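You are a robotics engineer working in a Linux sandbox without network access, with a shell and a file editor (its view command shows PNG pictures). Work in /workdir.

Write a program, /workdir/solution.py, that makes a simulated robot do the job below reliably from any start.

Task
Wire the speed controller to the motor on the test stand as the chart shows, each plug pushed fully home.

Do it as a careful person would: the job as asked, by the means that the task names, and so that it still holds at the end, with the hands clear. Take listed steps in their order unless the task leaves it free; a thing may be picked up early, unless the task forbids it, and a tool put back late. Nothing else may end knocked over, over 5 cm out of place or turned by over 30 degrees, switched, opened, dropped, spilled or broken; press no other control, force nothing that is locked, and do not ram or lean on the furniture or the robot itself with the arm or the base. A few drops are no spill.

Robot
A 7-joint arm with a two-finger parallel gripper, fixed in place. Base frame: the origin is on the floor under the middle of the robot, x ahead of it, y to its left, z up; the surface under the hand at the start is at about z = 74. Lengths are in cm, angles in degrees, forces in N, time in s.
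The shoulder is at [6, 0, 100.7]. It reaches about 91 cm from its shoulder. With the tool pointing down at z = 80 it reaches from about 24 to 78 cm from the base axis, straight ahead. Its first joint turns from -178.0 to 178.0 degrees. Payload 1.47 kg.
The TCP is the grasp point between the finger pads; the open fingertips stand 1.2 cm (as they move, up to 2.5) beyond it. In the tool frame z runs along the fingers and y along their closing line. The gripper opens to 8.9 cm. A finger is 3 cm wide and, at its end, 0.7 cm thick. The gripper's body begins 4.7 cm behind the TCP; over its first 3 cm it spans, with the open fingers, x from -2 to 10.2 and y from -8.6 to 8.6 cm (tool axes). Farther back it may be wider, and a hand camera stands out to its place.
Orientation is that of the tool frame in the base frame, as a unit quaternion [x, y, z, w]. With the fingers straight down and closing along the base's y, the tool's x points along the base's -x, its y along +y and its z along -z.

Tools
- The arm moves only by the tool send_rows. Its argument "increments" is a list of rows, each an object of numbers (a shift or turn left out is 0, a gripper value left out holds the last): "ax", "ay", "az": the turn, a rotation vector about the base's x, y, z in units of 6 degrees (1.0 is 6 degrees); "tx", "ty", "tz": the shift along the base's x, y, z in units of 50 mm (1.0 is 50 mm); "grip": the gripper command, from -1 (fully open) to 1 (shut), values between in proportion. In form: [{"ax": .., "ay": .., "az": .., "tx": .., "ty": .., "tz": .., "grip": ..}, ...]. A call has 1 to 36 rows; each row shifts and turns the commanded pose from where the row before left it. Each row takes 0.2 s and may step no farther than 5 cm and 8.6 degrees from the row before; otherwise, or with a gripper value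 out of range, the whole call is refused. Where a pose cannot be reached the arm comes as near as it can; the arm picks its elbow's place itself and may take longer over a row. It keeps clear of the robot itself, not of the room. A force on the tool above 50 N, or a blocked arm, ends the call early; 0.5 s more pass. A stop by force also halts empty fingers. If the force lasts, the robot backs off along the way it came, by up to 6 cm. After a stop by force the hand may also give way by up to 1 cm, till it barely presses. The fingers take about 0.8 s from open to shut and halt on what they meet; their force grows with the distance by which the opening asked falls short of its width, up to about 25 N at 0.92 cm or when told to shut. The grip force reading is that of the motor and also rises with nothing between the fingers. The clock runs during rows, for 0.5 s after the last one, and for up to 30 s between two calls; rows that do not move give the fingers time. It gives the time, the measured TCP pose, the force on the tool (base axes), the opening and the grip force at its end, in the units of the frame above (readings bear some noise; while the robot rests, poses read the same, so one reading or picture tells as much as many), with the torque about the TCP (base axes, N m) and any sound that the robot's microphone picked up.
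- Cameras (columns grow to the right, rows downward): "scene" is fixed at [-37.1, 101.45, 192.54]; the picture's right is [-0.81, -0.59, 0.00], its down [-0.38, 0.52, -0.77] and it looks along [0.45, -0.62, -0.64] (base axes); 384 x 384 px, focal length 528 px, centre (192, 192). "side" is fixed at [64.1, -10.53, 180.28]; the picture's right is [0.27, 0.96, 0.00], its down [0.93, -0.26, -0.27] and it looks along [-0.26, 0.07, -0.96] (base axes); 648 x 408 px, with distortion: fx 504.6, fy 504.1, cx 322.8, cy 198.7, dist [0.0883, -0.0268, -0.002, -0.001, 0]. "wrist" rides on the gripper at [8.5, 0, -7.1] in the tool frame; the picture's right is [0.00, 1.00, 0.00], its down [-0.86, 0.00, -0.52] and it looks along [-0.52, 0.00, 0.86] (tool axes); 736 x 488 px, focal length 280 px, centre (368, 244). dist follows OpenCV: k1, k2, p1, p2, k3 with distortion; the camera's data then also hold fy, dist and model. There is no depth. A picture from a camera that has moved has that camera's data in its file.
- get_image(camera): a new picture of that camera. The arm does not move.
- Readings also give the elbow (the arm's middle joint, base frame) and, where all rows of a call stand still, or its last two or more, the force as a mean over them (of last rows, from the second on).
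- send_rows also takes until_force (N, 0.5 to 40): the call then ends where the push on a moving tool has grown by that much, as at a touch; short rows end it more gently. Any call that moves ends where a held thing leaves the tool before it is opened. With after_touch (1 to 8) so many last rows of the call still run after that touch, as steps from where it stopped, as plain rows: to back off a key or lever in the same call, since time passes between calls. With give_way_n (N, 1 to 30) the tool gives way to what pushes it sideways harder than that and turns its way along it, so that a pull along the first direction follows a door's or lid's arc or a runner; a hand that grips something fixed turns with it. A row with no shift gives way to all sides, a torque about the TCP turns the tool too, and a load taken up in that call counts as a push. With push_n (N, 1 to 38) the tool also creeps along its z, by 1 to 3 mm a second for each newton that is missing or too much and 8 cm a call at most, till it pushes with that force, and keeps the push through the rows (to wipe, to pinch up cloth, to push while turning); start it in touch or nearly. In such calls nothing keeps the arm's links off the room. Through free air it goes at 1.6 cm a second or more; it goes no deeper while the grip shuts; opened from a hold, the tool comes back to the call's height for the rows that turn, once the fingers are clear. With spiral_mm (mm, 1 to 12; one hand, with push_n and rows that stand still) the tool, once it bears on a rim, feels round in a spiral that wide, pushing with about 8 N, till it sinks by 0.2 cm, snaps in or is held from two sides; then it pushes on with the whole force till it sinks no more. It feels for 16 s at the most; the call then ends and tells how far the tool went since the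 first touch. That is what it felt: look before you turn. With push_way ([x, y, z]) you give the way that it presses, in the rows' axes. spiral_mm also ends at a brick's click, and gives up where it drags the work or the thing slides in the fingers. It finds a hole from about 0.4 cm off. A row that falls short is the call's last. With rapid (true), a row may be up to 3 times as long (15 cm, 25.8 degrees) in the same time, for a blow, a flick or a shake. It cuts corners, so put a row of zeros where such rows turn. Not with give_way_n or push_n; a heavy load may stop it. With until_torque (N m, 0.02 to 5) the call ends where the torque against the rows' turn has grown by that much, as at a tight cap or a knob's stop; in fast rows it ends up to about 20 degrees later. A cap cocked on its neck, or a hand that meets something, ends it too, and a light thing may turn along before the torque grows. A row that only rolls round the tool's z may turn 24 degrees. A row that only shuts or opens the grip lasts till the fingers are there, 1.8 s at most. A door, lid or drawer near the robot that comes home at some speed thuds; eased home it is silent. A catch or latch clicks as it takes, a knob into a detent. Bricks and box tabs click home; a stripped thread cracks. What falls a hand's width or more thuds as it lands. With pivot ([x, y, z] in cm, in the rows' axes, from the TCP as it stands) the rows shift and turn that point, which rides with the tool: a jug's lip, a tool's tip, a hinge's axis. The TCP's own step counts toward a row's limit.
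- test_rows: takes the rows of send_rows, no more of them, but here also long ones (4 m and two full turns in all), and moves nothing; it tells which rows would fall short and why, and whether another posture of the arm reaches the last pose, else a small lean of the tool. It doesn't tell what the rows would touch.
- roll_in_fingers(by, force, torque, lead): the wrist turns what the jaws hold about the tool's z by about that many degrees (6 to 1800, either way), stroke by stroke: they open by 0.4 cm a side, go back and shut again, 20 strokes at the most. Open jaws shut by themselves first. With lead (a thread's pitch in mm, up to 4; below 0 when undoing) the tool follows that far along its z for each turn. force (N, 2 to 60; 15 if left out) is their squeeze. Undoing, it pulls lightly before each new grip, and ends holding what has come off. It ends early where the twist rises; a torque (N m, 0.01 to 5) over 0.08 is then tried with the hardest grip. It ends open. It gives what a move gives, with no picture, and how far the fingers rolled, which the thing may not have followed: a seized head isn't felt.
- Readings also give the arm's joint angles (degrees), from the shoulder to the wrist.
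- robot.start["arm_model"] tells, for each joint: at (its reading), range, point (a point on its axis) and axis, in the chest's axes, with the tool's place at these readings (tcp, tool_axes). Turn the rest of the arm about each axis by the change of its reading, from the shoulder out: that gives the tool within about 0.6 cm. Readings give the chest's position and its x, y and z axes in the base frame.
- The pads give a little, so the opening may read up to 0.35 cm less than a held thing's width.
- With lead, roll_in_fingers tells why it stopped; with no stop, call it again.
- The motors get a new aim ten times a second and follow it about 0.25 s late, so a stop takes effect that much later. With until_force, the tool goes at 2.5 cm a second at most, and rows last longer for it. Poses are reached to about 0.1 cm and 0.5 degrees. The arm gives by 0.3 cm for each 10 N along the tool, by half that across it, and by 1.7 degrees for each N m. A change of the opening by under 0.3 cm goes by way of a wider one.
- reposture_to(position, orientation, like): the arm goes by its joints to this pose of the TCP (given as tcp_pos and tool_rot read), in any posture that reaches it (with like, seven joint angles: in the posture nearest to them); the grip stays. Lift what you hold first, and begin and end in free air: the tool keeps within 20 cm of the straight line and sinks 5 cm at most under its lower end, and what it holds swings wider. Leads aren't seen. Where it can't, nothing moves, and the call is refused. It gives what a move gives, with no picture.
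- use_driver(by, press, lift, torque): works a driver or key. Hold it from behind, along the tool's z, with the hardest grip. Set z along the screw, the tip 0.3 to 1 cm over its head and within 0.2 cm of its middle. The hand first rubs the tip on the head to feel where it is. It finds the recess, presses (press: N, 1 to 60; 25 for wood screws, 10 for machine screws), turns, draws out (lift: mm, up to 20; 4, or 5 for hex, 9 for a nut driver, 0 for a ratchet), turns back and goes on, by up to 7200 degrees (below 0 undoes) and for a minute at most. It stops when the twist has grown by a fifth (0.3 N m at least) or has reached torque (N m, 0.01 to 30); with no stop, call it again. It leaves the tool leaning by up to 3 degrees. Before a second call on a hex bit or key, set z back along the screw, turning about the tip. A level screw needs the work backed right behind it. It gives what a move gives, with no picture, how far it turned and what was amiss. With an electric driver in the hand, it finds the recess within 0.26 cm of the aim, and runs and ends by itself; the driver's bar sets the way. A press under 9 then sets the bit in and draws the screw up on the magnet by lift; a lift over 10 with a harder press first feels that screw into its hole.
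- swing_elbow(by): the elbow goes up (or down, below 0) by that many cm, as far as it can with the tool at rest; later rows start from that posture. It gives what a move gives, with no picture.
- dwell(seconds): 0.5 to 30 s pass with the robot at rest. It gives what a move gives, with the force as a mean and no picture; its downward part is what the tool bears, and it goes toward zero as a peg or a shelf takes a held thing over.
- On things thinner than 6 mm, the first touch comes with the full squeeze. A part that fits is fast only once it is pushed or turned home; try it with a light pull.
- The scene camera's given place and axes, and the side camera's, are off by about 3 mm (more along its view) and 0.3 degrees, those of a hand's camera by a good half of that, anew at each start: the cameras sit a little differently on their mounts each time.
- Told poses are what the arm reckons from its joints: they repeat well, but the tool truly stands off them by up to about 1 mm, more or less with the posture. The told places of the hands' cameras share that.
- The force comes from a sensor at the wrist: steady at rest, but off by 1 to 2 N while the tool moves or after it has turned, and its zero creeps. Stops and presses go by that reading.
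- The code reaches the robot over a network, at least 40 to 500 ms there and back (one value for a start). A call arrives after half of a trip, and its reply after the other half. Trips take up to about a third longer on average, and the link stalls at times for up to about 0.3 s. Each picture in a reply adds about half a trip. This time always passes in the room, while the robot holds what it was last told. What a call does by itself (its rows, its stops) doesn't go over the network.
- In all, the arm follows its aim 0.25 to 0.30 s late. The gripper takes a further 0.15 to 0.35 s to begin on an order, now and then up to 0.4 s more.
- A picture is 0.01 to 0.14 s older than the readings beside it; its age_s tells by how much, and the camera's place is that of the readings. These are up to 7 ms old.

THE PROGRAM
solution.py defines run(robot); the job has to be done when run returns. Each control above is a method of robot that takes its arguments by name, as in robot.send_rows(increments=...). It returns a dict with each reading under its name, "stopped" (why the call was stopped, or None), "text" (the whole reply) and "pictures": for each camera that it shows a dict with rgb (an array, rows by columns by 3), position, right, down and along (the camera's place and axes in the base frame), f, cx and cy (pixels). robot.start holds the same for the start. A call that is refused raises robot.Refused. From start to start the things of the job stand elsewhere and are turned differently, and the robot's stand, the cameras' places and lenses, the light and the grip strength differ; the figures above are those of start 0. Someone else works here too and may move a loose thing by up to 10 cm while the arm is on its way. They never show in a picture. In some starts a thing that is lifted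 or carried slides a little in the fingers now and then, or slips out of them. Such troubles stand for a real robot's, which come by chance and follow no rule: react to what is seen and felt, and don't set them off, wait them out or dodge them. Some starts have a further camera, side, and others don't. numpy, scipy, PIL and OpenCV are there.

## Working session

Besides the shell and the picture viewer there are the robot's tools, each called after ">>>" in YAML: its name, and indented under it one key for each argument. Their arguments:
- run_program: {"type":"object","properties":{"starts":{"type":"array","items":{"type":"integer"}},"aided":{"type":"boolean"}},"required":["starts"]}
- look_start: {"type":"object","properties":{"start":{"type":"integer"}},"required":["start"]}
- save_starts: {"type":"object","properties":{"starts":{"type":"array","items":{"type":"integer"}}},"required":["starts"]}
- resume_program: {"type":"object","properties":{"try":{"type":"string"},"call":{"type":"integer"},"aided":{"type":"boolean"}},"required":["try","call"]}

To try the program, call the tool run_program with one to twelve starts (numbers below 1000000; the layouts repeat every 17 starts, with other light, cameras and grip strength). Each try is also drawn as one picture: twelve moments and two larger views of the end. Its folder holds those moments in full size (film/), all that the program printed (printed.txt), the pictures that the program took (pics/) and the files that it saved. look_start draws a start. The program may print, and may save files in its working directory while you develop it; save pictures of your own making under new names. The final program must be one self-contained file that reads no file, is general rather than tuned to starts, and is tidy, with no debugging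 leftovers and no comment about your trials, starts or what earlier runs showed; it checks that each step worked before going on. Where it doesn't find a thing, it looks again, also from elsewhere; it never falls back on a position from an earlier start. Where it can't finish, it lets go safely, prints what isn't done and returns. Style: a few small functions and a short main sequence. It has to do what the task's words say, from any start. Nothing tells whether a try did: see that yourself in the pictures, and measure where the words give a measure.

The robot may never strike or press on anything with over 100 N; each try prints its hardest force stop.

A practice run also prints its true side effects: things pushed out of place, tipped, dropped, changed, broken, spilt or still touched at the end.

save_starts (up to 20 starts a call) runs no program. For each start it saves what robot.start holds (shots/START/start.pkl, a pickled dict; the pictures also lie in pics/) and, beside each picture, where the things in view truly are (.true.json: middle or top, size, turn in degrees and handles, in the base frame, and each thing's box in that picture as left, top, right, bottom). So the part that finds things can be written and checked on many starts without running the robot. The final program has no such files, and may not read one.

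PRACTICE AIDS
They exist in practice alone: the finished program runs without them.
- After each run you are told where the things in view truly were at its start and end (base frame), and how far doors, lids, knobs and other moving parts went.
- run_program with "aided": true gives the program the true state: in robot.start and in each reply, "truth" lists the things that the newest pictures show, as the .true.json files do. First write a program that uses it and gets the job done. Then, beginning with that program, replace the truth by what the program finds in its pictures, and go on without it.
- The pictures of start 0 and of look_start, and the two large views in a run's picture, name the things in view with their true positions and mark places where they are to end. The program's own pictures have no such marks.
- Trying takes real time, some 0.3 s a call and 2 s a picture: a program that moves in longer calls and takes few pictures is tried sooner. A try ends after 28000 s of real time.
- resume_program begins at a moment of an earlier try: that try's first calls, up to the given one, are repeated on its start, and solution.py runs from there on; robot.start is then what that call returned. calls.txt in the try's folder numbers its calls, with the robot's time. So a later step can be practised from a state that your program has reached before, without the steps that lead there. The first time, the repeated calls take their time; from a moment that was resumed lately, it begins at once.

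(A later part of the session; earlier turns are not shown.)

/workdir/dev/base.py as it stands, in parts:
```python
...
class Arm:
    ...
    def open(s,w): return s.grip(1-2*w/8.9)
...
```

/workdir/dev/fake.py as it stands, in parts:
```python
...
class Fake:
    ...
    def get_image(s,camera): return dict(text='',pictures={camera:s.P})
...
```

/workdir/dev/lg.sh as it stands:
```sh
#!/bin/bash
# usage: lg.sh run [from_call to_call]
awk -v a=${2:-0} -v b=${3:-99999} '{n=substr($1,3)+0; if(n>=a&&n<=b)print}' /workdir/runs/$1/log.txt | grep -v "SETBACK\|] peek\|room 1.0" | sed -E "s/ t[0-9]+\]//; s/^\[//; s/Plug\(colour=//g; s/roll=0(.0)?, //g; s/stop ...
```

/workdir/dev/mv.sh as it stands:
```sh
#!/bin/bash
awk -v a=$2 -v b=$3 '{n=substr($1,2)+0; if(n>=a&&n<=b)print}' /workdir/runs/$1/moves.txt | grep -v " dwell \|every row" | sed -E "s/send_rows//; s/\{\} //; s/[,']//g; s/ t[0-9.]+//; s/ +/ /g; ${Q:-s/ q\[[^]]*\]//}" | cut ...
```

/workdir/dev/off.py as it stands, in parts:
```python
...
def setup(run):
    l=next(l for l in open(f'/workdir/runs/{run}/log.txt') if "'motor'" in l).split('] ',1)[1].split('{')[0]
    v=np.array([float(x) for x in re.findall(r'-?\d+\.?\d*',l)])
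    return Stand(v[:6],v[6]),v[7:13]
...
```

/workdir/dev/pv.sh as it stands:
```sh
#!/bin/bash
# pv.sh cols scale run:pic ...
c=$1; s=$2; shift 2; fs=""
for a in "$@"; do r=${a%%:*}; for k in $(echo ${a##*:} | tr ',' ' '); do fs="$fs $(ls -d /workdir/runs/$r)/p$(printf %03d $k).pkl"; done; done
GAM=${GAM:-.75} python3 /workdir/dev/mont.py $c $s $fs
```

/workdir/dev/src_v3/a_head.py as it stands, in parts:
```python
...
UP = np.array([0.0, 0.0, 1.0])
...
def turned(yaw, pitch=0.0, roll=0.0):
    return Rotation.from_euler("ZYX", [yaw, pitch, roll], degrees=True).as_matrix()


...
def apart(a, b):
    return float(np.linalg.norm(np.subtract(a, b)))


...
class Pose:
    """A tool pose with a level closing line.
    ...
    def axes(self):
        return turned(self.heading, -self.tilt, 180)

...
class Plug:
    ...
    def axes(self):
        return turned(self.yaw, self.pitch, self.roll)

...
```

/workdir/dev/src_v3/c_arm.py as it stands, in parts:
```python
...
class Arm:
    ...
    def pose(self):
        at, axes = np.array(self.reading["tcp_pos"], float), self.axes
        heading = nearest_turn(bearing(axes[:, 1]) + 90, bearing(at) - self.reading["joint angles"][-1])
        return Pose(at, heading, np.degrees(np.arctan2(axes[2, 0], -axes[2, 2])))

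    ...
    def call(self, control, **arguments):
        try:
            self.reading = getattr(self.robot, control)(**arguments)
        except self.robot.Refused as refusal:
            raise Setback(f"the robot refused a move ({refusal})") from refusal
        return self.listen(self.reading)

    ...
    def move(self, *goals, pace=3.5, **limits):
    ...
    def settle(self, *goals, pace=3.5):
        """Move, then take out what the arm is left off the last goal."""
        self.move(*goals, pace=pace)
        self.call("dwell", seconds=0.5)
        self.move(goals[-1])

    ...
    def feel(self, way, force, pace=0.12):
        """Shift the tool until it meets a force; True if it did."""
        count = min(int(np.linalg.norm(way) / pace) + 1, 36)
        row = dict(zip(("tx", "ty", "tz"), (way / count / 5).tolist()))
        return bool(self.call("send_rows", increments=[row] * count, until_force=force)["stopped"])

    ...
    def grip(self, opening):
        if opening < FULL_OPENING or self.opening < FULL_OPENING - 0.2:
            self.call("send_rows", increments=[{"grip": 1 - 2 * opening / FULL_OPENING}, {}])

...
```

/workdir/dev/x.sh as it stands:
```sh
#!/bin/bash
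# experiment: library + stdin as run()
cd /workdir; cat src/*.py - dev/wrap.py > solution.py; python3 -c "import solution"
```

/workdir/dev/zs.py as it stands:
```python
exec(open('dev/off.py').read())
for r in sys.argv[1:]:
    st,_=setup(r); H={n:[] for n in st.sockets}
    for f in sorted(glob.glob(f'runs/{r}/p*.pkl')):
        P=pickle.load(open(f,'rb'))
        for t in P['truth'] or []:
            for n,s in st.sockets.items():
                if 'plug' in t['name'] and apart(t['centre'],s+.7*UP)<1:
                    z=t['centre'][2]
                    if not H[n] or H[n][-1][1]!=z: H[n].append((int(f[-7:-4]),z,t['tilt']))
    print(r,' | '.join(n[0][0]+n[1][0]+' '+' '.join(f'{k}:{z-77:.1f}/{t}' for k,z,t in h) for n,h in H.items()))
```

```bash
cd /workdir && n=$(grep "passed its limit" runs/013_start25/moves.txt | cut -d' ' -f1 | tr -d c); Q='s/x/x/' W=170 dev/mv.sh 013_start25 $((n-2)) $((n+1));  Q='s/x/x/' W=220 dev/mv.sh 013_start33 175 182; Q='s/x/x/' W=200 dev/mv.sh 013_start23 919 934; grep -h "passed its limit" runs/00*/moves.txt | wc -l
```

```text
c103 24 {until_force: 3} [43.45 6.98 81.17] F[0.0 -0.3 0.5] w1.0 q[72 -9 -70 154 -129 11 -53] stopped in row 16: the force on the tool changed by as much as was asked; th
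c104 16 {until_force: 9} [43.47 6.99 81.17] F[-0.5 -0.2 0.9] w1.0 q[72 -9 -70 154 -129 11 -53] stopped in row 3: the force on the tool changed by as much as was asked; th
c105 10 {push_n: 9 spiral_mm: 5 push_way: [0 0 -1]} [43.86 7.02 79.85] F[-6.3 -2.4 9.9] w1.0 q[86 -4 -78 154 -148 17 -27] [heard: snap] stopped in row 10: the force on th
c106 24 {until_force: 21} [43.88 7.02 79.85] F[-17.2 -4.8 29.4] w1.0 q[87 -4 -79 154 -148 16 -26] stopped in row 2: the force on the tool changed by as much as was asked;
c175 1 [53.92 2.24 82.59] F[5.9 3.0 -5.2] w1.0 q[60 19 -64 150 -43 -19 -127] 
c176 24 {until_force: 3} [53.89 2.24 81.08] F[0.7 0.6 0.3] w1.0 q[57 23 -62 149 -42 -23 -126] stopped in row 17: the force on the tool changed by as much as was asked; the commanded pose now lies on the rows line as far 
c177 16 {until_force: 9} [53.92 2.24 81.05] F[0.7 0.1 0.6] w1.0 q[57 24 -62 149 -42 -23 -126] stopped in row 7: the force on the tool changed by as much as was asked; the commanded pose now lies on the rows line as far a
c178 10 {push_n: 9 spiral_mm: 5 push_way: [0 0 -1]} [54.04 2.17 80.49] F[0.4 0.0 0.3] w1.0 q[55 26 -61 149 -42 -25 -126] [heard: snap] stopped in row 10: it sank and bears again or is held from two sides; the commanded p
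c179 24 {until_force: 21} [54.03 2.2 80.37] F[0.4 0.2 -0.4] w1.0 q[56 27 -61 149 -41 -26 -126] stopped in row 12: the force on the tool changed by as much as was asked; the commanded pose now lies on the rows line as far
c180 2 [54.04 2.21 80.39] F[0.1 -0.3 0.1] w1.72 q[56 26 -61 149 -42 -25 -126] 
c182 18 [45.7 2.41 102.04] F[-0.2 1.7 2.0] w1.72 q[21 -12 -16 119 -2 77 -169] 
c919 24 {until_force: 21} [43.94 -20.03 80.2] F[0.4 0.1 0.4] w1.07 q[131 -11 -172 160 -30 -27 -175] [heard: snap] stopped in row 16: the force on the tool changed by as much as was asked; the commande
c920 2 [43.88 -20.01 80.15] F[-0.5 -0.6 0.4] w1.8 q[131 -11 -172 160 -31 -27 -174] 
c921 test "would fall short: row 1 (row 1: the arm cant take that pose from this posture; short by 1.9 cm and 5.0 degrees; another posture of the arm reaches the last pose)"
c922 test "would fall short: row 1 (row 1: the arm cant take that pose from this posture; short by 1.9 cm and 5.0 degrees; another posture of the arm reaches the last pose)"
c923 test "would fall short: row 1 (row 1: the arm cant take that pose from this posture; short by 1.9 cm and 5.0 degrees; another posture of the arm reaches the last pose)"
c924 test "would fall short: row 1 (row 1: the arm cant take that pose from this posture; short by 1.9 cm and 5.0 degrees; another posture of the arm reaches the last pose)"
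c925 test "would fall short: row 1 (row 1: the arm cant take that pose from this posture; short by 1.9 cm and 5.0 degrees; another posture of the arm reaches the last pose)"
c926 test "would fall short: row 1 (row 1: the arm cant take that pose from this posture; short by 1.9 cm and 5.0 degrees; another posture of the arm reaches the last pose)"
c927 2 [43.86 -20.07 80.23] F[-1.2 -2.4 1.3] w2.75 q[130 -11 -171 160 -32 -26 -174] 
c928 4 [43.95 -19.96 86.18] F[0.0 0.0 0.3] w2.8 q[115 0 -163 150 -89 -18 -119] 
c930 9 [43.99 -19.98 102.18] F[0.1 -0.8 0.5] w2.8 q[18 43 -82 84 -138 -89 -13] 
c931 20 [24.21 -16.33 102.2] F[1.1 -1.6 0.2] w2.8 q[46 45 -142 143 -131 -87 65] 
c931 reposture_to REFUSED it found no way there; nothing moved
c932 2 [24.07 -16.35 102.12] F[1.0 -1.8 0.4] w8.88 q[46 45 -142 143 -131 -87 65] 
c934 pic 165 []
4
```

```bash
cd /workdir && cat > dev/hq.py <<'E'
import glob,re,sys,math
rows=[]
for r in sorted(glob.glob(f'runs/{sys.argv[1]}*')):
    M={int(l.split()[0][1:]):l for l in open(r+'/moves.txt')}
    for l in open(r+'/log.txt'):
        if '] heading' in l: h=float(l.split()[-2])
        if '] rim' in l: rim=l.split('rim')[1].strip()
        if '] sank' in l: sank=float(l.split()[-1])
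        if '] pushed' in l:
            c=int(l.split()[0][2:]); a=M[c]; q=eval(re.search(r'q(\[.*?\])',a)[1]); p=eval(re.search(r't[\d.]+ (\[.*?\])',a)[1]); n=re.findall(r"'(\w)",l)
            b=math.degrees(math.atan2(p[1],p[0]))
            rows.append((abs(h-b),r[-2:],c,''.join(n),round(h),round(h-b),q,rim,sank,l.split(')')[1].strip()))
for x in sorted(rows):
    if eval(sys.argv[2],dict(q=x[6],sank=x[8],res=x[9],name=x[3])): print(*[str(y).replace(',','') for y in (x[1:7] if len(sys.argv)<4 else x[1:5]+x[7:])])
E
python3 dev/hq.py 013 "abs(q[6])>160 or abs(q[2])>120"; python3 dev/hq.py 013 "sank<0.1 or 'False' in res" 1; python3 dev/zs.py $(cd runs; ls -dv 013*) | grep -o "[mc][ABCs] [^|]*0\.9/[^|]*\|^013_start.."  | cut -c1-110 | tr '\n' ';'
```

```text
17 642 mB 165 184 [2 10 -34 165 -27 -31 -166]
18 632 mB 165 186 [-20 3 -18 173 -27 -32 -176]
23 919 mB 165 189 [131 -11 -172 160 -30 -27 -175]
31 836 mB 165 189 [132 -12 -174 161 -32 -30 -176]
28 416 mB 165 192 [123 -19 -166 146 -38 -20 -170]
24 389 mB 165 192 [123 -19 -166 145 -41 -19 -168]
23 651 cs 90 [-0.01  0.05 -0.14] 0.01 [ 0.07 -0.08 -0.88] True
22 147 ms 90 [ 0.01 -0.02 -0.07] 0.0 [ 0.04 -0.39 -1.  ] True
22 227 ms 90 [-0.04 -0.05 -0.15] 0.01 [ 0.07 -0.53 -1.21] True
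22 187 ms 90 [ 0.    0.06 -0.11] 0.0 [ 0.05 -0.46 -1.16] True
22 307 ms 90 [ 0.   -0.06 -0.19] 0.01 [-0.01 -0.66 -1.21] True
22 267 ms 90 [-0.02 -0.01 -0.01] 0.03 [ 0.04 -0.68 -0.99] True
31 341 ms 90 [-0.01  0.05 -0.03] 0.01 [ 0.04 -0.19 -0.99] True
24 68 ms 90 [ 0.02  0.04 -0.12] 0.01 [ 0.03 -0.14 -1.11] True
32 78 ms 90 [-0.05  0.02 -0.2 ] 0.01 [ 0.04 -0.25 -1.23] True
32 170 ms 90 [-0.    0.06 -0.24] -0.01 [ 0.02 -0.38 -1.32] True
32 269 ms 90 [-0.01  0.04 -0.24] 0.0 [ 0.01 -0.41 -1.18] True
21 75 ms 90 [-0.02 -0.02 -0.2 ] -0.01 [ 0.2  -0.1  -1.09] True
32 549 mC -180 [ 0.09 -0.02 -0.28] 0.18 [ 0.44 -0.08 -1.1 ] False
32 403 cA -165 [ 0.02  0.01 -0.27] 0.04 [ 0.29  0.05 -1.09] True
20 225 cA 165 [ 0.02  0.   -0.41] 0.02 [-0.36  0.1  -0.71] False
20 370 cA 165 [-0.04  0.   -0.19] 0.31 [-0.02  0.01 -0.65] False
20 312 cA 165 [ 0.05  0.01 -0.29] 0.01 [ 1.11 -0.7  -1.22] False
32 647 cC -180 [ 0.   -0.05 -0.16] 0.37 [ 0.49 -0.03 -0.83] False
25 106 cs 180 [ 0.04 -0.03 -0.15] 0.0 [ 0.87 -0.01 -1.19] True
33 179 cs 175 [ 0.04  0.02 -0.27] 0.03 [ 0.24 -0.01 -0.95] True
22 569 cC -165 [ 0.09 -0.03 -0.18] 0.28 [ 0.46  0.09 -0.93] False
24 106 cs 175 [ 0.02 -0.04 -0.24] 0.06 [ 0.13 -0.05 -0.93] True
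31 836 mB 165 [ 0.02 -0.02  0.07] 0.01 [-0.18  0.04 -0.96] True
013_start17;013_start18;013_start20;013_start21;mB 56:0.9/1 ;013_start22;013_start23;ms 14:0.8/1 91:0.9/3 116:0.8/1 ;013_start24;013_start25;013_start28;013_start31;013_start32;013_start33;
```

```bash
cd /workdir && cat dev/pitch.py | head -30; dev/lg.sh 013_start32 513 560; dev/mv.sh 013_start32 546 550; dev/lg.sh 013_start32 597 696;  dev/mv.sh 013_start32 644 648; dev/lg.sh 013_start22 533 628
```

```text
exec(open('dev/off.py').read())
for r in sorted(glob.glob(f'/workdir/runs/{sys.argv[1]}*'),key=lambda s:int(s.split('start')[-1])):
    out=[];tag=''
    def pit(k):
        P=pickle.load(open(f'{r}/p{k:03d}.pkl','rb')); T=[t for t in P['truth'] if 'plug' in t['name'] and apart(t['centre'],P['tcp']+3*P['R'][:,2])<2.5]
        tilt=np.degrees(np.arctan2(P['R'][2,0],-P['R'][2,2]))
        return f"{90-T[0]['tilt']-(lean-tilt):.0f}" if T else '?'
    for l in open(r+'/log.txt'):
        if '] reach' in l: lean=float(l.split()[-1]); tag='';seq=[]
        if '] regrip' in l: lean=55; tag='R';seq=[]
        if 'in hand' in l: seq.append(pit(int(l.split()[1][1:])))
        if 'pushed' in l: out.append(tag+'>'.join(seq[-2:])+('' if 'True' in l else 'X'))
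    print(r.split('start')[-1],':',' '.join(out))

c513 p82 ===== orange 2
c519 p83 guesses [[-15.1  -40.58] 204 0.72 [-16.03 -33.01] 197 0.63]
c526 p85 examined orange  196.30 1.59 0.79 [-16.28 -33.07 0.58]
c527 p85 reach -155.69 55
c534 p85 shut 1.12 0.52
c539 p86 in hand 1.31 0.02 1.12; crosses False
c542 p87 in hand 1.34 0.12 1.12
c543 p87 heading -179.95 40.92
c547 p87 rim [0.09 -0.02 -0.28]
c548 p87 sank 0.18
c549 p87 pushed motor C [0.44 -0.08 -1.1 ] False
c552 p87 raised the orange plug did not snap in
c553 p87 regrip [-16. -22. 0.55] -164.95 15
c558 p87 ===== orange 2
c546 1 [53.72 -33.87 82.51] F[1.6 -4.2 2.7] w1.12 
c547 24 {until_force: 3} [53.78 -33.89 81.13] F[0.6 -0.8 -0.4] w1.07 stopped in row 17: the force on the tool changed by as much as was asked; the com
c548 16 {until_force: 9} [53.9 -33.95 80.94] F[1.7 -1.0 -0.2] w1.12 stopped in row 11: the force on the tool changed by as much as was asked; the comm
c549 24 {until_force: 21} [54.02 -33.96 80.25] F[-1.9 0.7 2.8] w1.12 stopped in row 23: the force on the tool changed by as much as was asked; the com
c550 5 [53.77 -33.89 82.51] F[-0.3 0.0 -0.3] w1.07 

c597 p92 ===== orange 1
c602 p93 guesses [[-15.54 -13.76] 243 0.73 [-3.47 -11.87] 452 0.65 [-3.4 -12.7] 287 0.55]
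c609 p95 examined orange  631.88 52.18 0.02 [-3.37 -13.88 -0.42]
c618 p97 examined orange  442.68 -41.65 0.21 [-3.33 -10.18 0.79]
c624 p99 examined orange  242.62 0.00 0.75 [-15.64 -13.78 0.55]
c625 p99 reach -117.37 55
c632 p99 shut 1.07 0.49
c637 p100 in hand 1.39 0.0 1.07; crosses False
c640 p101 in hand 1.39 0.0 1.07
c641 p101 heading -179.95 29.19
c645 p101 rim [0. -0.05 -0.16]
c646 p101 sank 0.37
c647 p101 pushed controller C [0.49 -0.03 -0.83] False
c650 p101 raised the orange plug did not snap in
c651 p101 regrip [-16. -20. 0.55] -134.95 15
c656 p101 ===== orange 1
c662 p102 guesses [[-15.47 -18.93] 262 0.67 [-3.92 -12.16] 304 0.46]
c669 p104 examined orange  262.57 1.38 0.70 [-15.55 -19.05 0.58]
c670 p104 reach -97.42 55
c677 p104 shut 1.07 0.53
c682 p105 in hand 1.34 0.0 1.07; crosses False
c685 p106 in hand 1.33 0.07 1.07
c686 p106 heading -179.95 29.11
c690 p106 rim [0.04 -0.04 -0.31]
c691 p106 sank 0.25
c692 p106 pushed controller C [0.13 -0.02 -1.08] True
c644 1 [53.95 -9.58 82.59] F[-0.8 -3.4 2.8] w1.07 
c645 24 {until_force: 3} [53.94 -9.66 81.22] F[-0.2 -0.5 0.3] w1.07 stopped in row 18: the force on the tool changed by as much as was asked; the comm
c646 16 {until_force: 9} [54.0 -9.64 80.84] F[0.8 0.0 -0.6] w1.07 stopped in row 11: the force on the tool changed by as much as was asked; the comman
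c647 24 {until_force: 21} [54.3 -9.65 80.49] F[-2.4 0.7 2.2] w1.12 stopped in row 19: the force on the tool changed by as much as was asked; the comma
c648 5 [53.98 -9.59 82.48] F[-0.1 0.1 -0.6] w1.07 

c533 p74 ===== orange 1
c539 p75 guesses [[-5.61 -34.92] 223 0.80 [8.08 -17.98] 140 0.52]
c546 p77 examined orange  222.84 -0.65 0.82 [-5.64 -34.9 0.57]
c547 p77 reach -137.15 55
c554 p77 shut 1.12 0.51
c559 p78 in hand 1.40 0.05 1.12; crosses False
c562 p79 in hand 1.45 0.12 1.09
c563 p79 heading -165.03 33.75
c567 p79 rim [0.09 -0.03 -0.18]
c568 p79 sank 0.28
c569 p79 pushed controller C [0.46 0.09 -0.93] False
c572 p79 raised the orange plug did not snap in
c573 p79 regrip [-16. -20. 0.55] -135.03 15
c578 p79 ===== orange 1
c585 p80 guesses [[-15.96 -19.49] 217 0.82 [2.69 -17.52] 55 0.64 [1.95 -18.53] 65 0.51]
c592 p82 examined orange  238.30 61.57 6.80e-11 [0.04 -21.15 -3.89]
c601 p84 examined orange  217.29 0.11 0.82 [-16.01 -19.49 0.55]
c602 p84 reach -134.70 55
c609 p84 shut 1.12 0.52
c614 p85 in hand 1.40 0.12 1.12; crosses False
c617 p86 in hand 1.53 0.05 1.12
c618 p86 heading -165.03 33.78
c622 p86 rim [0.02 0.06 -0.19]
c623 p86 sank 0.32
c624 p86 pushed controller C [0.26 0.04 -1.02] True
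```

```bash
cd /workdir && python3 dev/pitch.py 013 | grep X; dev/mv.sh 013_start20 221 225 | cut -c1-90; cat > dev/xpush.txt <<'E'
def run(robot):
    arm=Arm(robot)
    def st(tag):
        o=robot.get_image(camera="wrist"); p=arm.pose.at+3*arm.axes[:,2]
        print(tag,arm.pose.at,arm.reading["gripper_force"],arm.sounds,[(t["centre"],t["tilt"]) for t in o["truth"] if "plug" in t["name"] and apart(t["centre"],p)<2])
    nominal=min(([53.94,-9.62],[53.75,-33.88],NOM),key=lambda n:apart(n,arm.pose.at[:2]))
    st("0")
    arm.move(replace(arm.pose,at=np.r_[nominal,arm.pose.at[2]]),pace=.1); st("nom")
    arm.feel(-2*UP,21,.1); st("push")
    if not arm.sounds:
        arm.grip(arm.opening+.35); arm.move(replace(arm.pose,at=np.r_[nominal,arm.pose.at[2]+.5]),pace=.2); st("open")
        arm.grip(0); arm.feel(-2*UP,21,.1); st("push")
E
sed 's/NOM/[0,0]/' dev/xpush.txt | dev/x.sh
```

```text
20 : R-0>-0 0>-0 0>-0 R23>23X R-18>-18X 14>14X 7>7 -0>-1 -0>-1 R-0>-1 0>-0
22 : R1>1 R1>0 R0>-1 R-1>-2 R-2>-4 R-4>-2 R-2>-8 -0>-0 5>5 -0>-0 0>-0 R0>0 0>-3X 0>1
32 : R-0>-1 R-1>-6 R-6>-5 1>1 R12>9 5>5 -0>0 -0>0 0>-9X 0>-0 0>-0X 0>-3
c221 1 [43.8 -2.41 82.52] F[0.0 0.3 -0.5] w1.09 
c222 24 {until_force: 3} [43.85 -2.42 80.9] F[-1.0 -0.2 1.9] w1.09 stopped in row 19: the 
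c223 16 {until_force: 9} [43.84 -2.41 80.88] F[-1.6 0.1 2.1] w1.09 stopped in row 4: the f
c224 10 {push_n: 9 spiral_mm: 5 push_way: [0 0 -1]} [42.78 -2.28 80.2] F[-0.3 0.6 2.1] w1.
c225 24 {until_force: 21} [42.76 -2.24 80.16] F[-2.3 1.9 4.8] w1.12 stopped in row 7: the 
```

>>> resume_program:
  try: "013_start32"
  call: 549
  aided: true

```text
start 32: the program ran to its end; ended at 1196 s after 11 calls; force stops 0; side effects: rig orange lead esc is still touched; rig orange lead is still touched; picture: runs/016_start32/film.png
truly, at the start (base frame, cm): motor lead middle [58.0, -42.4, 74.3]; bullet plug middle [47.7, -36.4, 74.5], turned -87.0 degrees; bullet plug middle [48.0, -40.6, 74.5], turned -87.0 degrees; motor lead middle [55.3, 21.5, 74.3]; bullet plug middle [43.4, 22.4, 74.5], turned -84.0 degrees; bullet plug middle [43.8, 18.3, 74.5], turned -84.0 degrees; motor lead middle [52.1, -58.9, 74.3]; bullet plug middle [40.6, -55.4, 74.5], turned -97.0 degrees; bullet plug middle [40.1, -59.6, 74.5], turned -97.0 degrees; sensor lead middle [65.5, 16.1, 74.3]; sensor plug middle [53.6, 14.9, 74.5], turned -74.0 degrees; sensor plug middle [54.8, 10.9, 74.5], turned -74.0 degrees
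truly, at the end (base frame, cm): motor lead middle [56.3, -16.0, 82.7]; bullet plug middle [56.1, -27.3, 77.7], turned -90.0 degrees; bullet plug middle [56.1, -3.1, 77.7], turned 15.0 degrees; motor lead middle [55.0, -15.7, 82.0]; bullet plug middle [56.1, -30.7, 77.8], turned 166.0 degrees; bullet plug middle [56.2, -6.4, 77.8], turned -105.0 degrees; motor lead middle [52.1, -39.4, 77.8]; bullet plug middle [56.4, -34.0, 78.1], turned -88.0 degrees; bullet plug middle [43.5, -54.2, 74.5], turned 150.0 degrees; sensor lead middle [52.7, -22.2, 79.1]; sensor plug middle [56.1, -24.0, 77.8], turned 179.0 degrees; sensor plug middle [56.1, -12.9, 77.8], turned -180.0 degrees; wiring chart middle [83.4, -15.9, 87.3], turned -94.0 degrees
0 [ 54.03 -33.97  80.26] 28.0 set() [([56.4, -34.0, 78.1], 12)]
nom [ 53.96 -33.95  80.27] 28.0 set() [([56.4, -33.9, 78.1], 10)]
push [ 53.96 -33.98  80.24] 28.6 set() [([56.4, -34.0, 78.1], 10)]
open [ 53.7  -33.9   80.67] 0.0 set() [([56.3, -34.0, 78.2], 7)]
push [ 53.98 -34.01  80.23] 28.1 set() [([56.4, -34.0, 78.1], 12)]
pics 5 setbacks 0
```

```bash
cd /workdir && cat > dev/xpush.txt <<'E'
def run(robot):
    arm=Arm(robot)
    def st(tag):
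        o=robot.get_image(camera="wrist"); p=arm.pose.at+3*arm.axes[:,2]
        print(tag,arm.pose.at,arm.reading["ft_force"],arm.reading["wrist_torque"],arm.sounds,[(t["centre"],t["tilt"]) for t in o["truth"] if "plug" in t["name"] and apart(t["centre"],p)<2])
    for k in range(5):
        way=SIGN*turned(arm.pose.heading)[:,0]*.04/5
        arm.call("send_rows",increments=[dict(tx=way[0],ty=way[1])]*5,push_n=16,push_way=[0,0,-1]); st(k)
        if arm.sounds: break
E
sed 's/SIGN/1/' dev/xpush.txt | dev/x.sh
```

```text
(no output)
```

>>> resume_program:
  try: "013_start32"
  call: 549
  aided: true

```text
start 32: the program ran to its end; ended at 1191 s after 10 calls; force stops 0; side effects: rig orange lead esc is still touched; rig orange lead is still touched; picture: runs/017_start32/film.png
truly, at the start (base frame, cm): motor lead middle [58.0, -42.4, 74.3]; bullet plug middle [47.7, -36.4, 74.5], turned -87.0 degrees; bullet plug middle [48.0, -40.6, 74.5], turned -87.0 degrees; motor lead middle [55.3, 21.5, 74.3]; bullet plug middle [43.4, 22.4, 74.5], turned -84.0 degrees; bullet plug middle [43.8, 18.3, 74.5], turned -84.0 degrees; motor lead middle [52.1, -58.9, 74.3]; bullet plug middle [40.6, -55.4, 74.5], turned -97.0 degrees; bullet plug middle [40.1, -59.6, 74.5], turned -97.0 degrees; sensor lead middle [65.5, 16.1, 74.3]; sensor plug middle [53.6, 14.9, 74.5], turned -74.0 degrees; sensor plug middle [54.8, 10.9, 74.5], turned -74.0 degrees
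truly, at the end (base frame, cm): motor lead middle [56.3, -16.0, 82.7]; bullet plug middle [56.1, -27.3, 77.7], turned -90.0 degrees; bullet plug middle [56.1, -3.1, 77.7], turned 15.0 degrees; motor lead middle [55.0, -15.7, 82.0]; bullet plug middle [56.1, -30.7, 77.8], turned 166.0 degrees; bullet plug middle [56.2, -6.4, 77.8], turned -105.0 degrees; motor lead middle [52.2, -39.4, 77.8]; bullet plug middle [56.3, -34.0, 78.1], turned -88.0 degrees; bullet plug middle [43.4, -54.3, 74.5], turned 149.0 degrees; sensor lead middle [52.7, -22.2, 79.1]; sensor plug middle [56.1, -24.0, 77.8], turned 179.0 degrees; sensor plug middle [56.1, -12.9, 77.8], turned -180.0 degrees; wiring chart middle [83.4, -15.9, 87.3], turned -94.0 degrees
0 [ 54.05 -33.99  80.22] [-3.8, 4.5, 15.1] [0.08, -0.12, 0.05] set() [([56.4, -34.0, 78.1], 12)]
1 [ 54.03 -33.99  80.21] [-2.1, 4.6, 16.0] [0.08, -0.18, 0.05] set() [([56.4, -34.0, 78.1], 12)]
2 [ 54.01 -33.96  80.22] [0.9, 3.4, 15.8] [0.03, -0.27, 0.03] set() [([56.4, -34.0, 78.1], 12)]
3 [ 53.98 -33.96  80.21] [2.8, 2.9, 16.3] [0.04, -0.32, 0.08] set() [([56.4, -34.0, 78.1], 11)]
4 [ 53.88 -33.95  80.17] [5.6, 1.7, 14.7] [-0.01, -0.4, 0.07] set() [([56.3, -34.0, 78.1], 9)]
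pics 5 setbacks 0
```

```bash
cd /workdir && sed 's/SIGN/1.5/; s/\]\*5,/]*10,/; s/range(5)/range(3)/' dev/xpush.txt | dev/x.sh
```

```text
(no output)
```

>>> resume_program:
  try: "013_start32"
  call: 549
  aided: true

```text
start 32: the program ran to its end; ended at 1190 s after 6 calls; force stops 0; side effects: rig orange lead esc is still touched; rig orange lead is still touched; picture: runs/018_start32/film.png
truly, at the start (base frame, cm): motor lead middle [58.0, -42.4, 74.3]; bullet plug middle [47.7, -36.4, 74.5], turned -87.0 degrees; bullet plug middle [48.0, -40.6, 74.5], turned -87.0 degrees; motor lead middle [55.3, 21.5, 74.3]; bullet plug middle [43.4, 22.4, 74.5], turned -84.0 degrees; bullet plug middle [43.8, 18.3, 74.5], turned -84.0 degrees; motor lead middle [52.1, -58.9, 74.3]; bullet plug middle [40.6, -55.4, 74.5], turned -97.0 degrees; bullet plug middle [40.1, -59.6, 74.5], turned -97.0 degrees; sensor lead middle [65.5, 16.1, 74.3]; sensor plug middle [53.6, 14.9, 74.5], turned -74.0 degrees; sensor plug middle [54.8, 10.9, 74.5], turned -74.0 degrees
truly, at the end (base frame, cm): motor lead middle [56.3, -16.0, 82.7]; bullet plug middle [56.1, -27.3, 77.7], turned -90.0 degrees; bullet plug middle [56.1, -3.1, 77.7], turned 15.0 degrees; motor lead middle [55.0, -15.7, 82.0]; bullet plug middle [56.1, -30.7, 77.8], turned 166.0 degrees; bullet plug middle [56.2, -6.4, 77.8], turned -105.0 degrees; motor lead middle [51.7, -39.3, 78.0]; bullet plug middle [56.1, -33.9, 78.1], turned -88.0 degrees; bullet plug middle [43.5, -54.3, 74.5], turned 151.0 degrees; sensor lead middle [52.7, -22.2, 79.1]; sensor plug middle [56.1, -24.0, 77.8], turned 179.0 degrees; sensor plug middle [56.1, -12.9, 77.8], turned -180.0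 degrees; wiring chart middle [83.4, -15.9, 87.3], turned -94.0 degrees
0 [ 53.99 -33.98  80.21] [1.1, 3.0, 15.7] [0.07, -0.26, 0.07] set() [([56.4, -34.0, 78.1], 11)]
1 [ 53.78 -33.95  80.2 ] [6.1, 1.9, 14.8] [-0.03, -0.37, 0.07] set() [([56.3, -33.9, 78.1], 7)]
2 [ 53.36 -33.93  80.12] [8.4, 1.6, 15.5] [-0.07, -0.31, 0.1] set() [([56.1, -33.9, 78.1], 2)]
pics 3 setbacks 0
```

>>> resume_program:
  try: "013_start32"
  call: 647
  aided: true

```text
start 32: the program ran to its end; ended at 1397 s after 6 calls; force stops 0; side effects: rig orange lead esc is still touched; picture: runs/019_start32/film.png
truly, at the start (base frame, cm): motor lead middle [58.0, -42.4, 74.3]; bullet plug middle [47.7, -36.4, 74.5], turned -87.0 degrees; bullet plug middle [48.0, -40.6, 74.5], turned -87.0 degrees; motor lead middle [55.3, 21.5, 74.3]; bullet plug middle [43.4, 22.4, 74.5], turned -84.0 degrees; bullet plug middle [43.8, 18.3, 74.5], turned -84.0 degrees; motor lead middle [52.1, -58.9, 74.3]; bullet plug middle [40.6, -55.4, 74.5], turned -97.0 degrees; bullet plug middle [40.1, -59.6, 74.5], turned -97.0 degrees; sensor lead middle [65.5, 16.1, 74.3]; sensor plug middle [53.6, 14.9, 74.5], turned -74.0 degrees; sensor plug middle [54.8, 10.9, 74.5], turned -74.0 degrees
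truly, at the end (base frame, cm): motor lead middle [56.6, -15.8, 82.1]; bullet plug middle [56.1, -27.3, 77.7], turned -90.0 degrees; bullet plug middle [56.1, -3.1, 77.7], turned 15.0 degrees; motor lead middle [55.9, -15.6, 80.8]; bullet plug middle [56.1, -30.6, 77.8], turned 166.0 degrees; bullet plug middle [56.1, -6.4, 77.8], turned -104.0 degrees; motor lead middle [54.7, -21.6, 81.9]; bullet plug middle [55.8, -9.7, 77.9], turned -179.0 degrees; bullet plug middle [56.1, -33.9, 77.7], turned 90.0 degrees; sensor lead middle [53.3, -22.1, 78.6]; sensor plug middle [56.1, -24.0, 77.8], turned 179.0 degrees; sensor plug middle [56.1, -13.0, 77.8], turned -180.0 degrees; wiring chart middle [83.4, -15.9, 87.3], turned -94.0 degrees
0 [54.31 -9.67 80.49] [2.5, 1.4, 15.0] [0.01, -0.42, -0.02] set() [([56.4, -9.7, 78.1], 11)]
1 [53.72 -9.67 80.2 ] [2.2, 1.1, 15.0] [0.06, -0.39, 0.02] set() [([56.1, -9.7, 78.0], 2)]
2 [53.23 -9.63 79.92] [3.7, 0.8, 15.2] [0.01, -0.39, 0.02] set() [([55.8, -9.7, 77.9], 13)]
pics 3 setbacks 0
```

```bash
cd /workdir && cat > dev/drift.py <<'E'
exec(open('dev/off.py').read())
rows=[]
for r in sorted(glob.glob(f'runs/{sys.argv[1]}*')):
    M={int(l.split()[0][1:]):l for l in open(r+'/moves.txt')}
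    pos=lambda c:np.array(eval(re.search(r't[\d.]+ (\[.*?\])',M[c])[1]))
    for l in open(r+'/log.txt'):
        if '] reach' in l: lean=float(l.split()[-1])
        if '] regrip' in l: lean=55
        if 'in hand' in l: k=int(l.split()[1][1:])
        if '] heading' in l: h=float(l.split()[-2])
        if '] rim' in l: c0=int(l.split()[0][2:])
        if '] pushed' in l:
            c=int(l.split()[0][2:]); n=''.join(re.findall(r"'(\w)",l))
            P=pickle.load(open(f'{r}/p{k:03d}.pkl','rb')); T=[t for t in P['truth'] if 'plug' in t['name'] and apart(t['centre'],P['tcp']+3*P['R'][:,2])<2.5]
            if not T or c-c0!=2: continue
            loc=(T[0]['centre']-P['tcp'])@P['R']-[-1.5,0,2.5]; up=np.array([np.sin(np.radians(lean)),0,-np.cos(np.radians(lean))])
            d=turned(h)[:,0]
            rows.append((n,h,pos(c0)[0],loc@up,*[(pos(j)-pos(c0-1))@d for j in (c0,c0+1,c)],'True' in l))
import itertools
for n,g in itertools.groupby(sorted(rows),key=lambda x:x[0]):
    g=list(g); a=np.array([x[3:] for x in g]); print(n,len(g),'axis height',np.median(a[:,0]).round(2),'drift',np.median(a[:,1:4],0),np.sort(a[:,3]))
E
python3 dev/drift.py 013
```

```text
cA 12 axis height 0.51 drift [ 0.    0.01 -0.05] [-0.24 -0.19 -0.18 -0.13 -0.11 -0.08 -0.02 -0.01 -0.01  0.    0.02  0.07]
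cB 12 axis height 0.35 drift [-0.02 -0.05 -0.12] [-0.28 -0.19 -0.18 -0.16 -0.14 -0.14 -0.11 -0.09 -0.09 -0.06 -0.03 -0.01]
cC 14 axis height 0.36 drift [-0.02 -0.04 -0.11] [-0.39 -0.35 -0.13 -0.13 -0.13 -0.12 -0.12 -0.11 -0.11 -0.09 -0.09 -0.07 -0.02 -0.02]
cs 4 axis height 0.55 drift [0.02 0.04 0.01] [-0.05 -0.01  0.03  0.03]
mA 12 axis height 0.42 drift [-0.02 -0.02 -0.1 ] [-0.25 -0.19 -0.16 -0.15 -0.11 -0.1  -0.1  -0.09 -0.06 -0.05 -0.04 -0.03]
mB 11 axis height 0.36 drift [-0.02 -0.02 -0.08] [-0.15 -0.12 -0.12 -0.12 -0.12 -0.08 -0.08 -0.07 -0.06 -0.04 -0.03]
mC 13 axis height 0.38 drift [-0.04 -0.05 -0.11] [-0.3  -0.16 -0.14 -0.14 -0.12 -0.12 -0.11 -0.11 -0.1  -0.06 -0.04 -0.04  0.  ]
ms 27 axis height 0.32 drift [-0.02 -0.    0.01] [-0.16 -0.15 -0.14 -0.13 -0.11 -0.09 -0.04 -0.04 -0.03 -0.03 -0.02 -0.01 -0.01  0.01  0.01  0.02  0.02  0.02  0.02  0.02  0.03  0.04  0.05  0.05  0.05  0.05  0.08]
```

```bash
cd /workdir && python3 - <<'E'
s=open('dev/drift.py').read()
s=s.replace("            rows.append((n,h,pos(c0)[0],loc@up,","""            st,_=setup(r[5:]); sk=next(v for kk,v in st.sockets.items() if kk[0][0]+kk[1][0]==n); true=np.r_[round((sk[0]-1.1)/5)*5+1.1,sk[1]-st.at[1]+round((st.at[1]-1.5)/5)*5+1.5,77]
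            Ra=Pose(0,h,lean-90).axes; cen=pos(c0-1)+Ra@(loc+[-1.5,0,2.5])
            if 'False' in l: print(r,n,(cen-true)@d,(sk-true)@d)
            rows.append((n,h,pos(c0)[0],(cen-true)@d,(sk-true)@d,""").replace("'axis height',np.median(a[:,0]).round(2),'drift',np.median(a[:,1:4],0),np.sort(a[:,3])","'cal',np.median(a[:,1]).round(2),np.sort(a[:,0])")
open('dev/drift.py','w').write(s)
E
python3 dev/drift.py 013
```

```text
runs/013_start20 cA 0.2590157878889977 0.06471623953348613
runs/013_start22 cC 0.18856966991902735 -0.02567959367759728
runs/013_start32 mC -0.07498702342760594 -0.040903192318704755
runs/013_start32 cC -0.11828153549787837 -0.03176713346577469
cA 12 cal 0.01 [-0.15 -0.09 -0.08 -0.03 -0.02  0.04  0.06  0.06  0.16  0.25  0.26  0.3 ]
cB 12 cal -0.0 [-0.12 -0.08 -0.04 -0.02 -0.    0.01  0.08  0.09  0.13  0.15  0.17  0.17]
cC 14 cal -0.03 [-0.12 -0.08 -0.06 -0.02 -0.    0.02  0.02  0.03  0.05  0.05  0.11  0.16  0.19  0.27]
cs 4 cal 0.03 [0.03 0.04 0.07 0.11]
mA 12 cal -0.01 [-0.02  0.03  0.05  0.05  0.06  0.09  0.09  0.09  0.1   0.13  0.13  0.16]
mB 11 cal 0.01 [-0.14 -0.1  -0.03 -0.02 -0.    0.01  0.06  0.07  0.07  0.21  0.23]
mC 13 cal 0.0 [-0.1  -0.07 -0.06 -0.04 -0.04 -0.    0.05  0.08  0.11  0.16  0.19  0.22  0.31]
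ms 27 cal 0.01 [-0.09 -0.07 -0.03 -0.02 -0.02 -0.01  0.01  0.02  0.03  0.03  0.04  0.04  0.05  0.05  0.06  0.08  0.1   0.12  0.13  0.13  0.18  0.2   0.2   0.24  0.26  0.27  0.28]
```

```bash
cd /workdir && dev/mv.sh 013_start22 566 569 | cut -c1-80; cat > dev/xpush.txt <<'E'
def run(robot):
    arm=Arm(robot)
    def st(tag):
        o=robot.get_image(camera="wrist"); p=arm.pose.at+3*arm.axes[:,2]
        print(tag,arm.pose.at,arm.reading["ft_force"],arm.sounds,[(t["centre"],t["tilt"]) for t in o["truth"] if "plug" in t["name"] and apart(t["centre"],p)<2])
    nominal=min(([53.94,-9.62],[53.75,-33.88],[58.8,9.75],[43.82,-2.41]),key=lambda n:apart(n,arm.pose.at[:2]))
    d=turned(arm.pose.heading)[:,0]; d*=np.sign((nominal-arm.pose.at[:2])@d[:2])
    for off in (.3,.6):
        arm.settle(replace(arm.pose,at=np.r_[nominal,arm.pose.at[2]+.15]+off*d),pace=.1); st("nom")
        arm.feel(-2*UP,21,.1); st("push")
        if arm.sounds: break
E
dev/x.sh < dev/xpush.txt
```

```text
c566 1 [58.76 9.77 82.55] F[1.5 0.2 -0.4] w1.09 
c567 24 {until_force: 3} [58.9 9.73 81.19] F[1.2 -0.1 -0.1] w1.09 stopped in row
c568 16 {until_force: 9} [58.88 9.76 80.9] F[0.7 -0.6 0.4] w1.09 stopped in row 
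c569 24 {until_force: 21} [59.15 9.84 80.37] F[-1.7 -0.6 2.0] w1.09 stopped in r
```

>>> resume_program:
  try: "013_start32"
  call: 549
  aided: true

```text
start 32: the program ran to its end; ended at 1198 s after 12 calls; force stops 0; side effects: rig orange lead esc is still touched; rig orange lead is still touched; picture: runs/020_start32/film.png
truly, at the start (base frame, cm): motor lead middle [58.0, -42.4, 74.3]; bullet plug middle [47.7, -36.4, 74.5], turned -87.0 degrees; bullet plug middle [48.0, -40.6, 74.5], turned -87.0 degrees; motor lead middle [55.3, 21.5, 74.3]; bullet plug middle [43.4, 22.4, 74.5], turned -84.0 degrees; bullet plug middle [43.8, 18.3, 74.5], turned -84.0 degrees; motor lead middle [52.1, -58.9, 74.3]; bullet plug middle [40.6, -55.4, 74.5], turned -97.0 degrees; bullet plug middle [40.1, -59.6, 74.5], turned -97.0 degrees; sensor lead middle [65.5, 16.1, 74.3]; sensor plug middle [53.6, 14.9, 74.5], turned -74.0 degrees; sensor plug middle [54.8, 10.9, 74.5], turned -74.0 degrees
truly, at the end (base frame, cm): motor lead middle [56.3, -16.0, 82.7]; bullet plug middle [56.1, -27.3, 77.7], turned -90.0 degrees; bullet plug middle [56.1, -3.1, 77.7], turned 15.0 degrees; motor lead middle [55.0, -15.7, 82.0]; bullet plug middle [56.1, -30.7, 77.8], turned 166.0 degrees; bullet plug middle [56.2, -6.4, 77.8], turned -105.0 degrees; motor lead middle [51.3, -39.1, 78.0]; bullet plug middle [55.9, -33.9, 78.2], turned -90.0 degrees; bullet plug middle [43.7, -54.0, 74.5], turned 155.0 degrees; sensor lead middle [52.7, -22.2, 79.1]; sensor plug middle [56.1, -24.0, 77.8], turned 179.0 degrees; sensor plug middle [56.1, -12.9, 77.8], turned -180.0 degrees; wiring chart middle [83.4, -15.9, 87.3], turned -94.0 degrees
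nom [ 53.38 -33.9   80.35] [3.1, -1.2, -3.2] set() [([56.1, -33.9, 78.2], 2)]
push [ 53.36 -33.99  80.29] [-0.6, 0.3, 3.1] set() [([56.0, -34.0, 78.2], 2)]
nom [ 53.08 -33.88  80.29] [4.3, -3.2, -2.5] set() [([55.9, -33.9, 78.2], 7)]
push [ 53.06 -33.93  80.26] [1.9, -1.9, 1.5] set() [([55.9, -33.9, 78.2], 8)]
pics 4 setbacks 0
```

>>> resume_program:
  try: "013_start32"
  call: 647
  aided: true

```text
start 32: the program ran to its end; ended at 1397 s after 6 calls; force stops 0; side effects: rig orange lead esc is still touched; picture: runs/021_start32/film.png
truly, at the start (base frame, cm): motor lead middle [58.0, -42.4, 74.3]; bullet plug middle [47.7, -36.4, 74.5], turned -87.0 degrees; bullet plug middle [48.0, -40.6, 74.5], turned -87.0 degrees; motor lead middle [55.3, 21.5, 74.3]; bullet plug middle [43.4, 22.4, 74.5], turned -84.0 degrees; bullet plug middle [43.8, 18.3, 74.5], turned -84.0 degrees; motor lead middle [52.1, -58.9, 74.3]; bullet plug middle [40.6, -55.4, 74.5], turned -97.0 degrees; bullet plug middle [40.1, -59.6, 74.5], turned -97.0 degrees; sensor lead middle [65.5, 16.1, 74.3]; sensor plug middle [53.6, 14.9, 74.5], turned -74.0 degrees; sensor plug middle [54.8, 10.9, 74.5], turned -74.0 degrees
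truly, at the end (base frame, cm): motor lead middle [56.6, -15.8, 82.1]; bullet plug middle [56.1, -27.3, 77.7], turned -90.0 degrees; bullet plug middle [56.1, -3.1, 77.7], turned 15.0 degrees; motor lead middle [55.9, -15.6, 80.8]; bullet plug middle [56.1, -30.6, 77.8], turned 166.0 degrees; bullet plug middle [56.1, -6.4, 77.8], turned -104.0 degrees; motor lead middle [54.9, -21.6, 82.1]; bullet plug middle [56.0, -9.6, 78.1], turned -180.0 degrees; bullet plug middle [56.1, -33.9, 77.7], turned 90.0 degrees; sensor lead middle [53.3, -22.2, 78.6]; sensor plug middle [56.1, -24.0, 77.8], turned 179.0 degrees; sensor plug middle [56.1, -13.0, 77.8], turned -180.0 degrees; wiring chart middle [83.4, -15.9, 87.3], turned -94.0 degrees
nom [53.57 -9.61 80.74] [3.1, -0.3, -1.1] set() [([56.0, -9.6, 78.3], 4)]
push [53.54 -9.61 80.36] [0.2, -0.8, 3.3] {'snap'} [([56.0, -9.6, 78.1], 5)]
pics 2 setbacks 0
```

```bash
cd /workdir && CROP=220,160,520,380 dev/pv.sh 3 1.7 020_start32:0,3 021_start32:1; cat >> dev/xpush.txt <<'E'
    arm.grip(arm.opening+.7); st("open"); arm.call("dwell",seconds=2); st("later")
E
dev/x.sh < dev/xpush.txt
```

```text
(no output)
```

View /workdir/v/m.png

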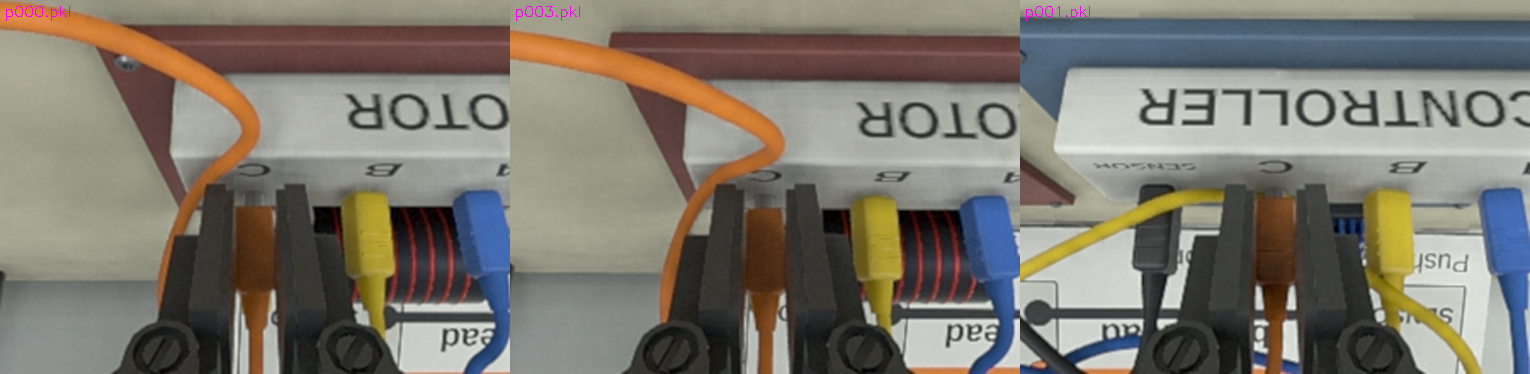

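>>> resume_program:
  try: "013_start32"
  call: 647
  aided: true

```text
start 32: the program ran to its end; ended at 1402 s after 10 calls; force stops 0; side effects: none; picture: runs/022_start32/film.png
truly, at the start (base frame, cm): motor lead middle [58.0, -42.4, 74.3]; bullet plug middle [47.7, -36.4, 74.5], turned -87.0 degrees; bullet plug middle [48.0, -40.6, 74.5], turned -87.0 degrees; motor lead middle [55.3, 21.5, 74.3]; bullet plug middle [43.4, 22.4, 74.5], turned -84.0 degrees; bullet plug middle [43.8, 18.3, 74.5], turned -84.0 degrees; motor lead middle [52.1, -58.9, 74.3]; bullet plug middle [40.6, -55.4, 74.5], turned -97.0 degrees; bullet plug middle [40.1, -59.6, 74.5], turned -97.0 degrees; sensor lead middle [65.5, 16.1, 74.3]; sensor plug middle [53.6, 14.9, 74.5], turned -74.0 degrees; sensor plug middle [54.8, 10.9, 74.5], turned -74.0 degrees
truly, at the end (base frame, cm): motor lead middle [56.6, -15.8, 82.1]; bullet plug middle [56.1, -27.3, 77.7], turned -90.0 degrees; bullet plug middle [56.1, -3.1, 77.7], turned 15.0 degrees; motor lead middle [55.9, -15.6, 80.8]; bullet plug middle [56.1, -30.6, 77.8], turned 166.0 degrees; bullet plug middle [56.1, -6.4, 77.8], turned -104.0 degrees; motor lead middle [54.9, -21.6, 82.1]; bullet plug middle [56.0, -9.7, 78.1], turned -180.0 degrees; bullet plug middle [56.1, -33.9, 77.7], turned 90.0 degrees; sensor lead middle [53.3, -22.2, 78.6]; sensor plug middle [56.1, -24.0, 77.8], turned 179.0 degrees; sensor plug middle [56.1, -13.0, 77.8], turned -180.0 degrees; wiring chart middle [83.4, -15.9, 87.3], turned -94.0 degrees
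nom [53.57 -9.61 80.74] [3.1, -0.3, -1.1] set() [([56.0, -9.6, 78.3], 4)]
push [53.54 -9.61 80.36] [0.2, -0.8, 3.3] {'snap'} [([56.0, -9.6, 78.1], 5)]
open [53.4  -9.5  80.15] [-0.1, -0.3, 0.1] {'snap'} [([56.0, -9.7, 78.1], 5)]
later [53.4  -9.5  80.15] [-0.3, -0.3, -0.1] {'snap'} [([56.0, -9.7, 78.1], 5)]
pics 4 setbacks 0
```

```bash
cd /workdir && dev/lg.sh 013_start21 358 384; dev/mv.sh 013_start21 368 375 | cut -c1-100; python3 dev/zs.py $(cd runs; ls -dv 013*) | tr '|' '\n' | grep -o "0\.[0-9]/" | sort | uniq -c;  python3 - <<'E'
import pickle
P=pickle.load(open('runs/013_start21/p056.pkl','rb')); print([t for t in P['truth'] if 'plug' in t['name']][0])
E
CROP=250,20,600,200 dev/pv.sh 3 1.5 013_start21:51,56,57
```

```text
c360 p54 in hand 1.28 -0.07 1.12; crosses False
c363 p55 in hand 1.22 0.05 1.09
c364 p55 heading 165.12 27.96
c368 p55 rim [0.01 0. -0.22]
c369 p55 sank 0.38
c370 p55 pushed motor B [0.09 -0. -0.89] True
c378 p56 standing motor sensor 0.98; standing controller sensor 1.0; standing motor A 0.95; standing controller A 0.00; standing motor C 0.99; standing controller C 0.81; standing controller B 0.99; standing motor B 0.97
c381 p57 standing controller A 0.98
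c368 24 {until_force: 3} [43.65 -29.96 80.9] F[0.2 -0.2 0.4] w1.09 stopped in row 16: the force on t
c369 16 {until_force: 9} [43.64 -29.95 80.52] F[0.4 -0.3 -0.3] w1.09 stopped in row 10: the force on
c370 24 {until_force: 21} [43.71 -29.97 80.22] F[0.1 -0.4 2.1] w1.12 [heard: snap] stopped in row 16
c371 2 [43.64 -29.97 80.23] F[-0.2 -0.9 2.8] w1.77 
c373 18 [35.11 -29.23 101.89] F[-0.1 0.4 -0.5] w1.8 
c374 24 [24.06 -26.58 102.09] F[0.5 0.7 -1.2] w1.8 
c375 reposture_to 0 [24.1 -26.52 102.11] F[0.1 0.4 -1.2] w1.8 
     55 0.7/
     46 0.8/
      2 0.9/
{'name': 'bullet plug', 'centre': [46.1, -27.3, 77.7], 'size': [1.1, 1.1, 3.4], 'yaw': -91.0, 'tilt': 3, 'foot_top_z': [76.0, 79.5]}
```

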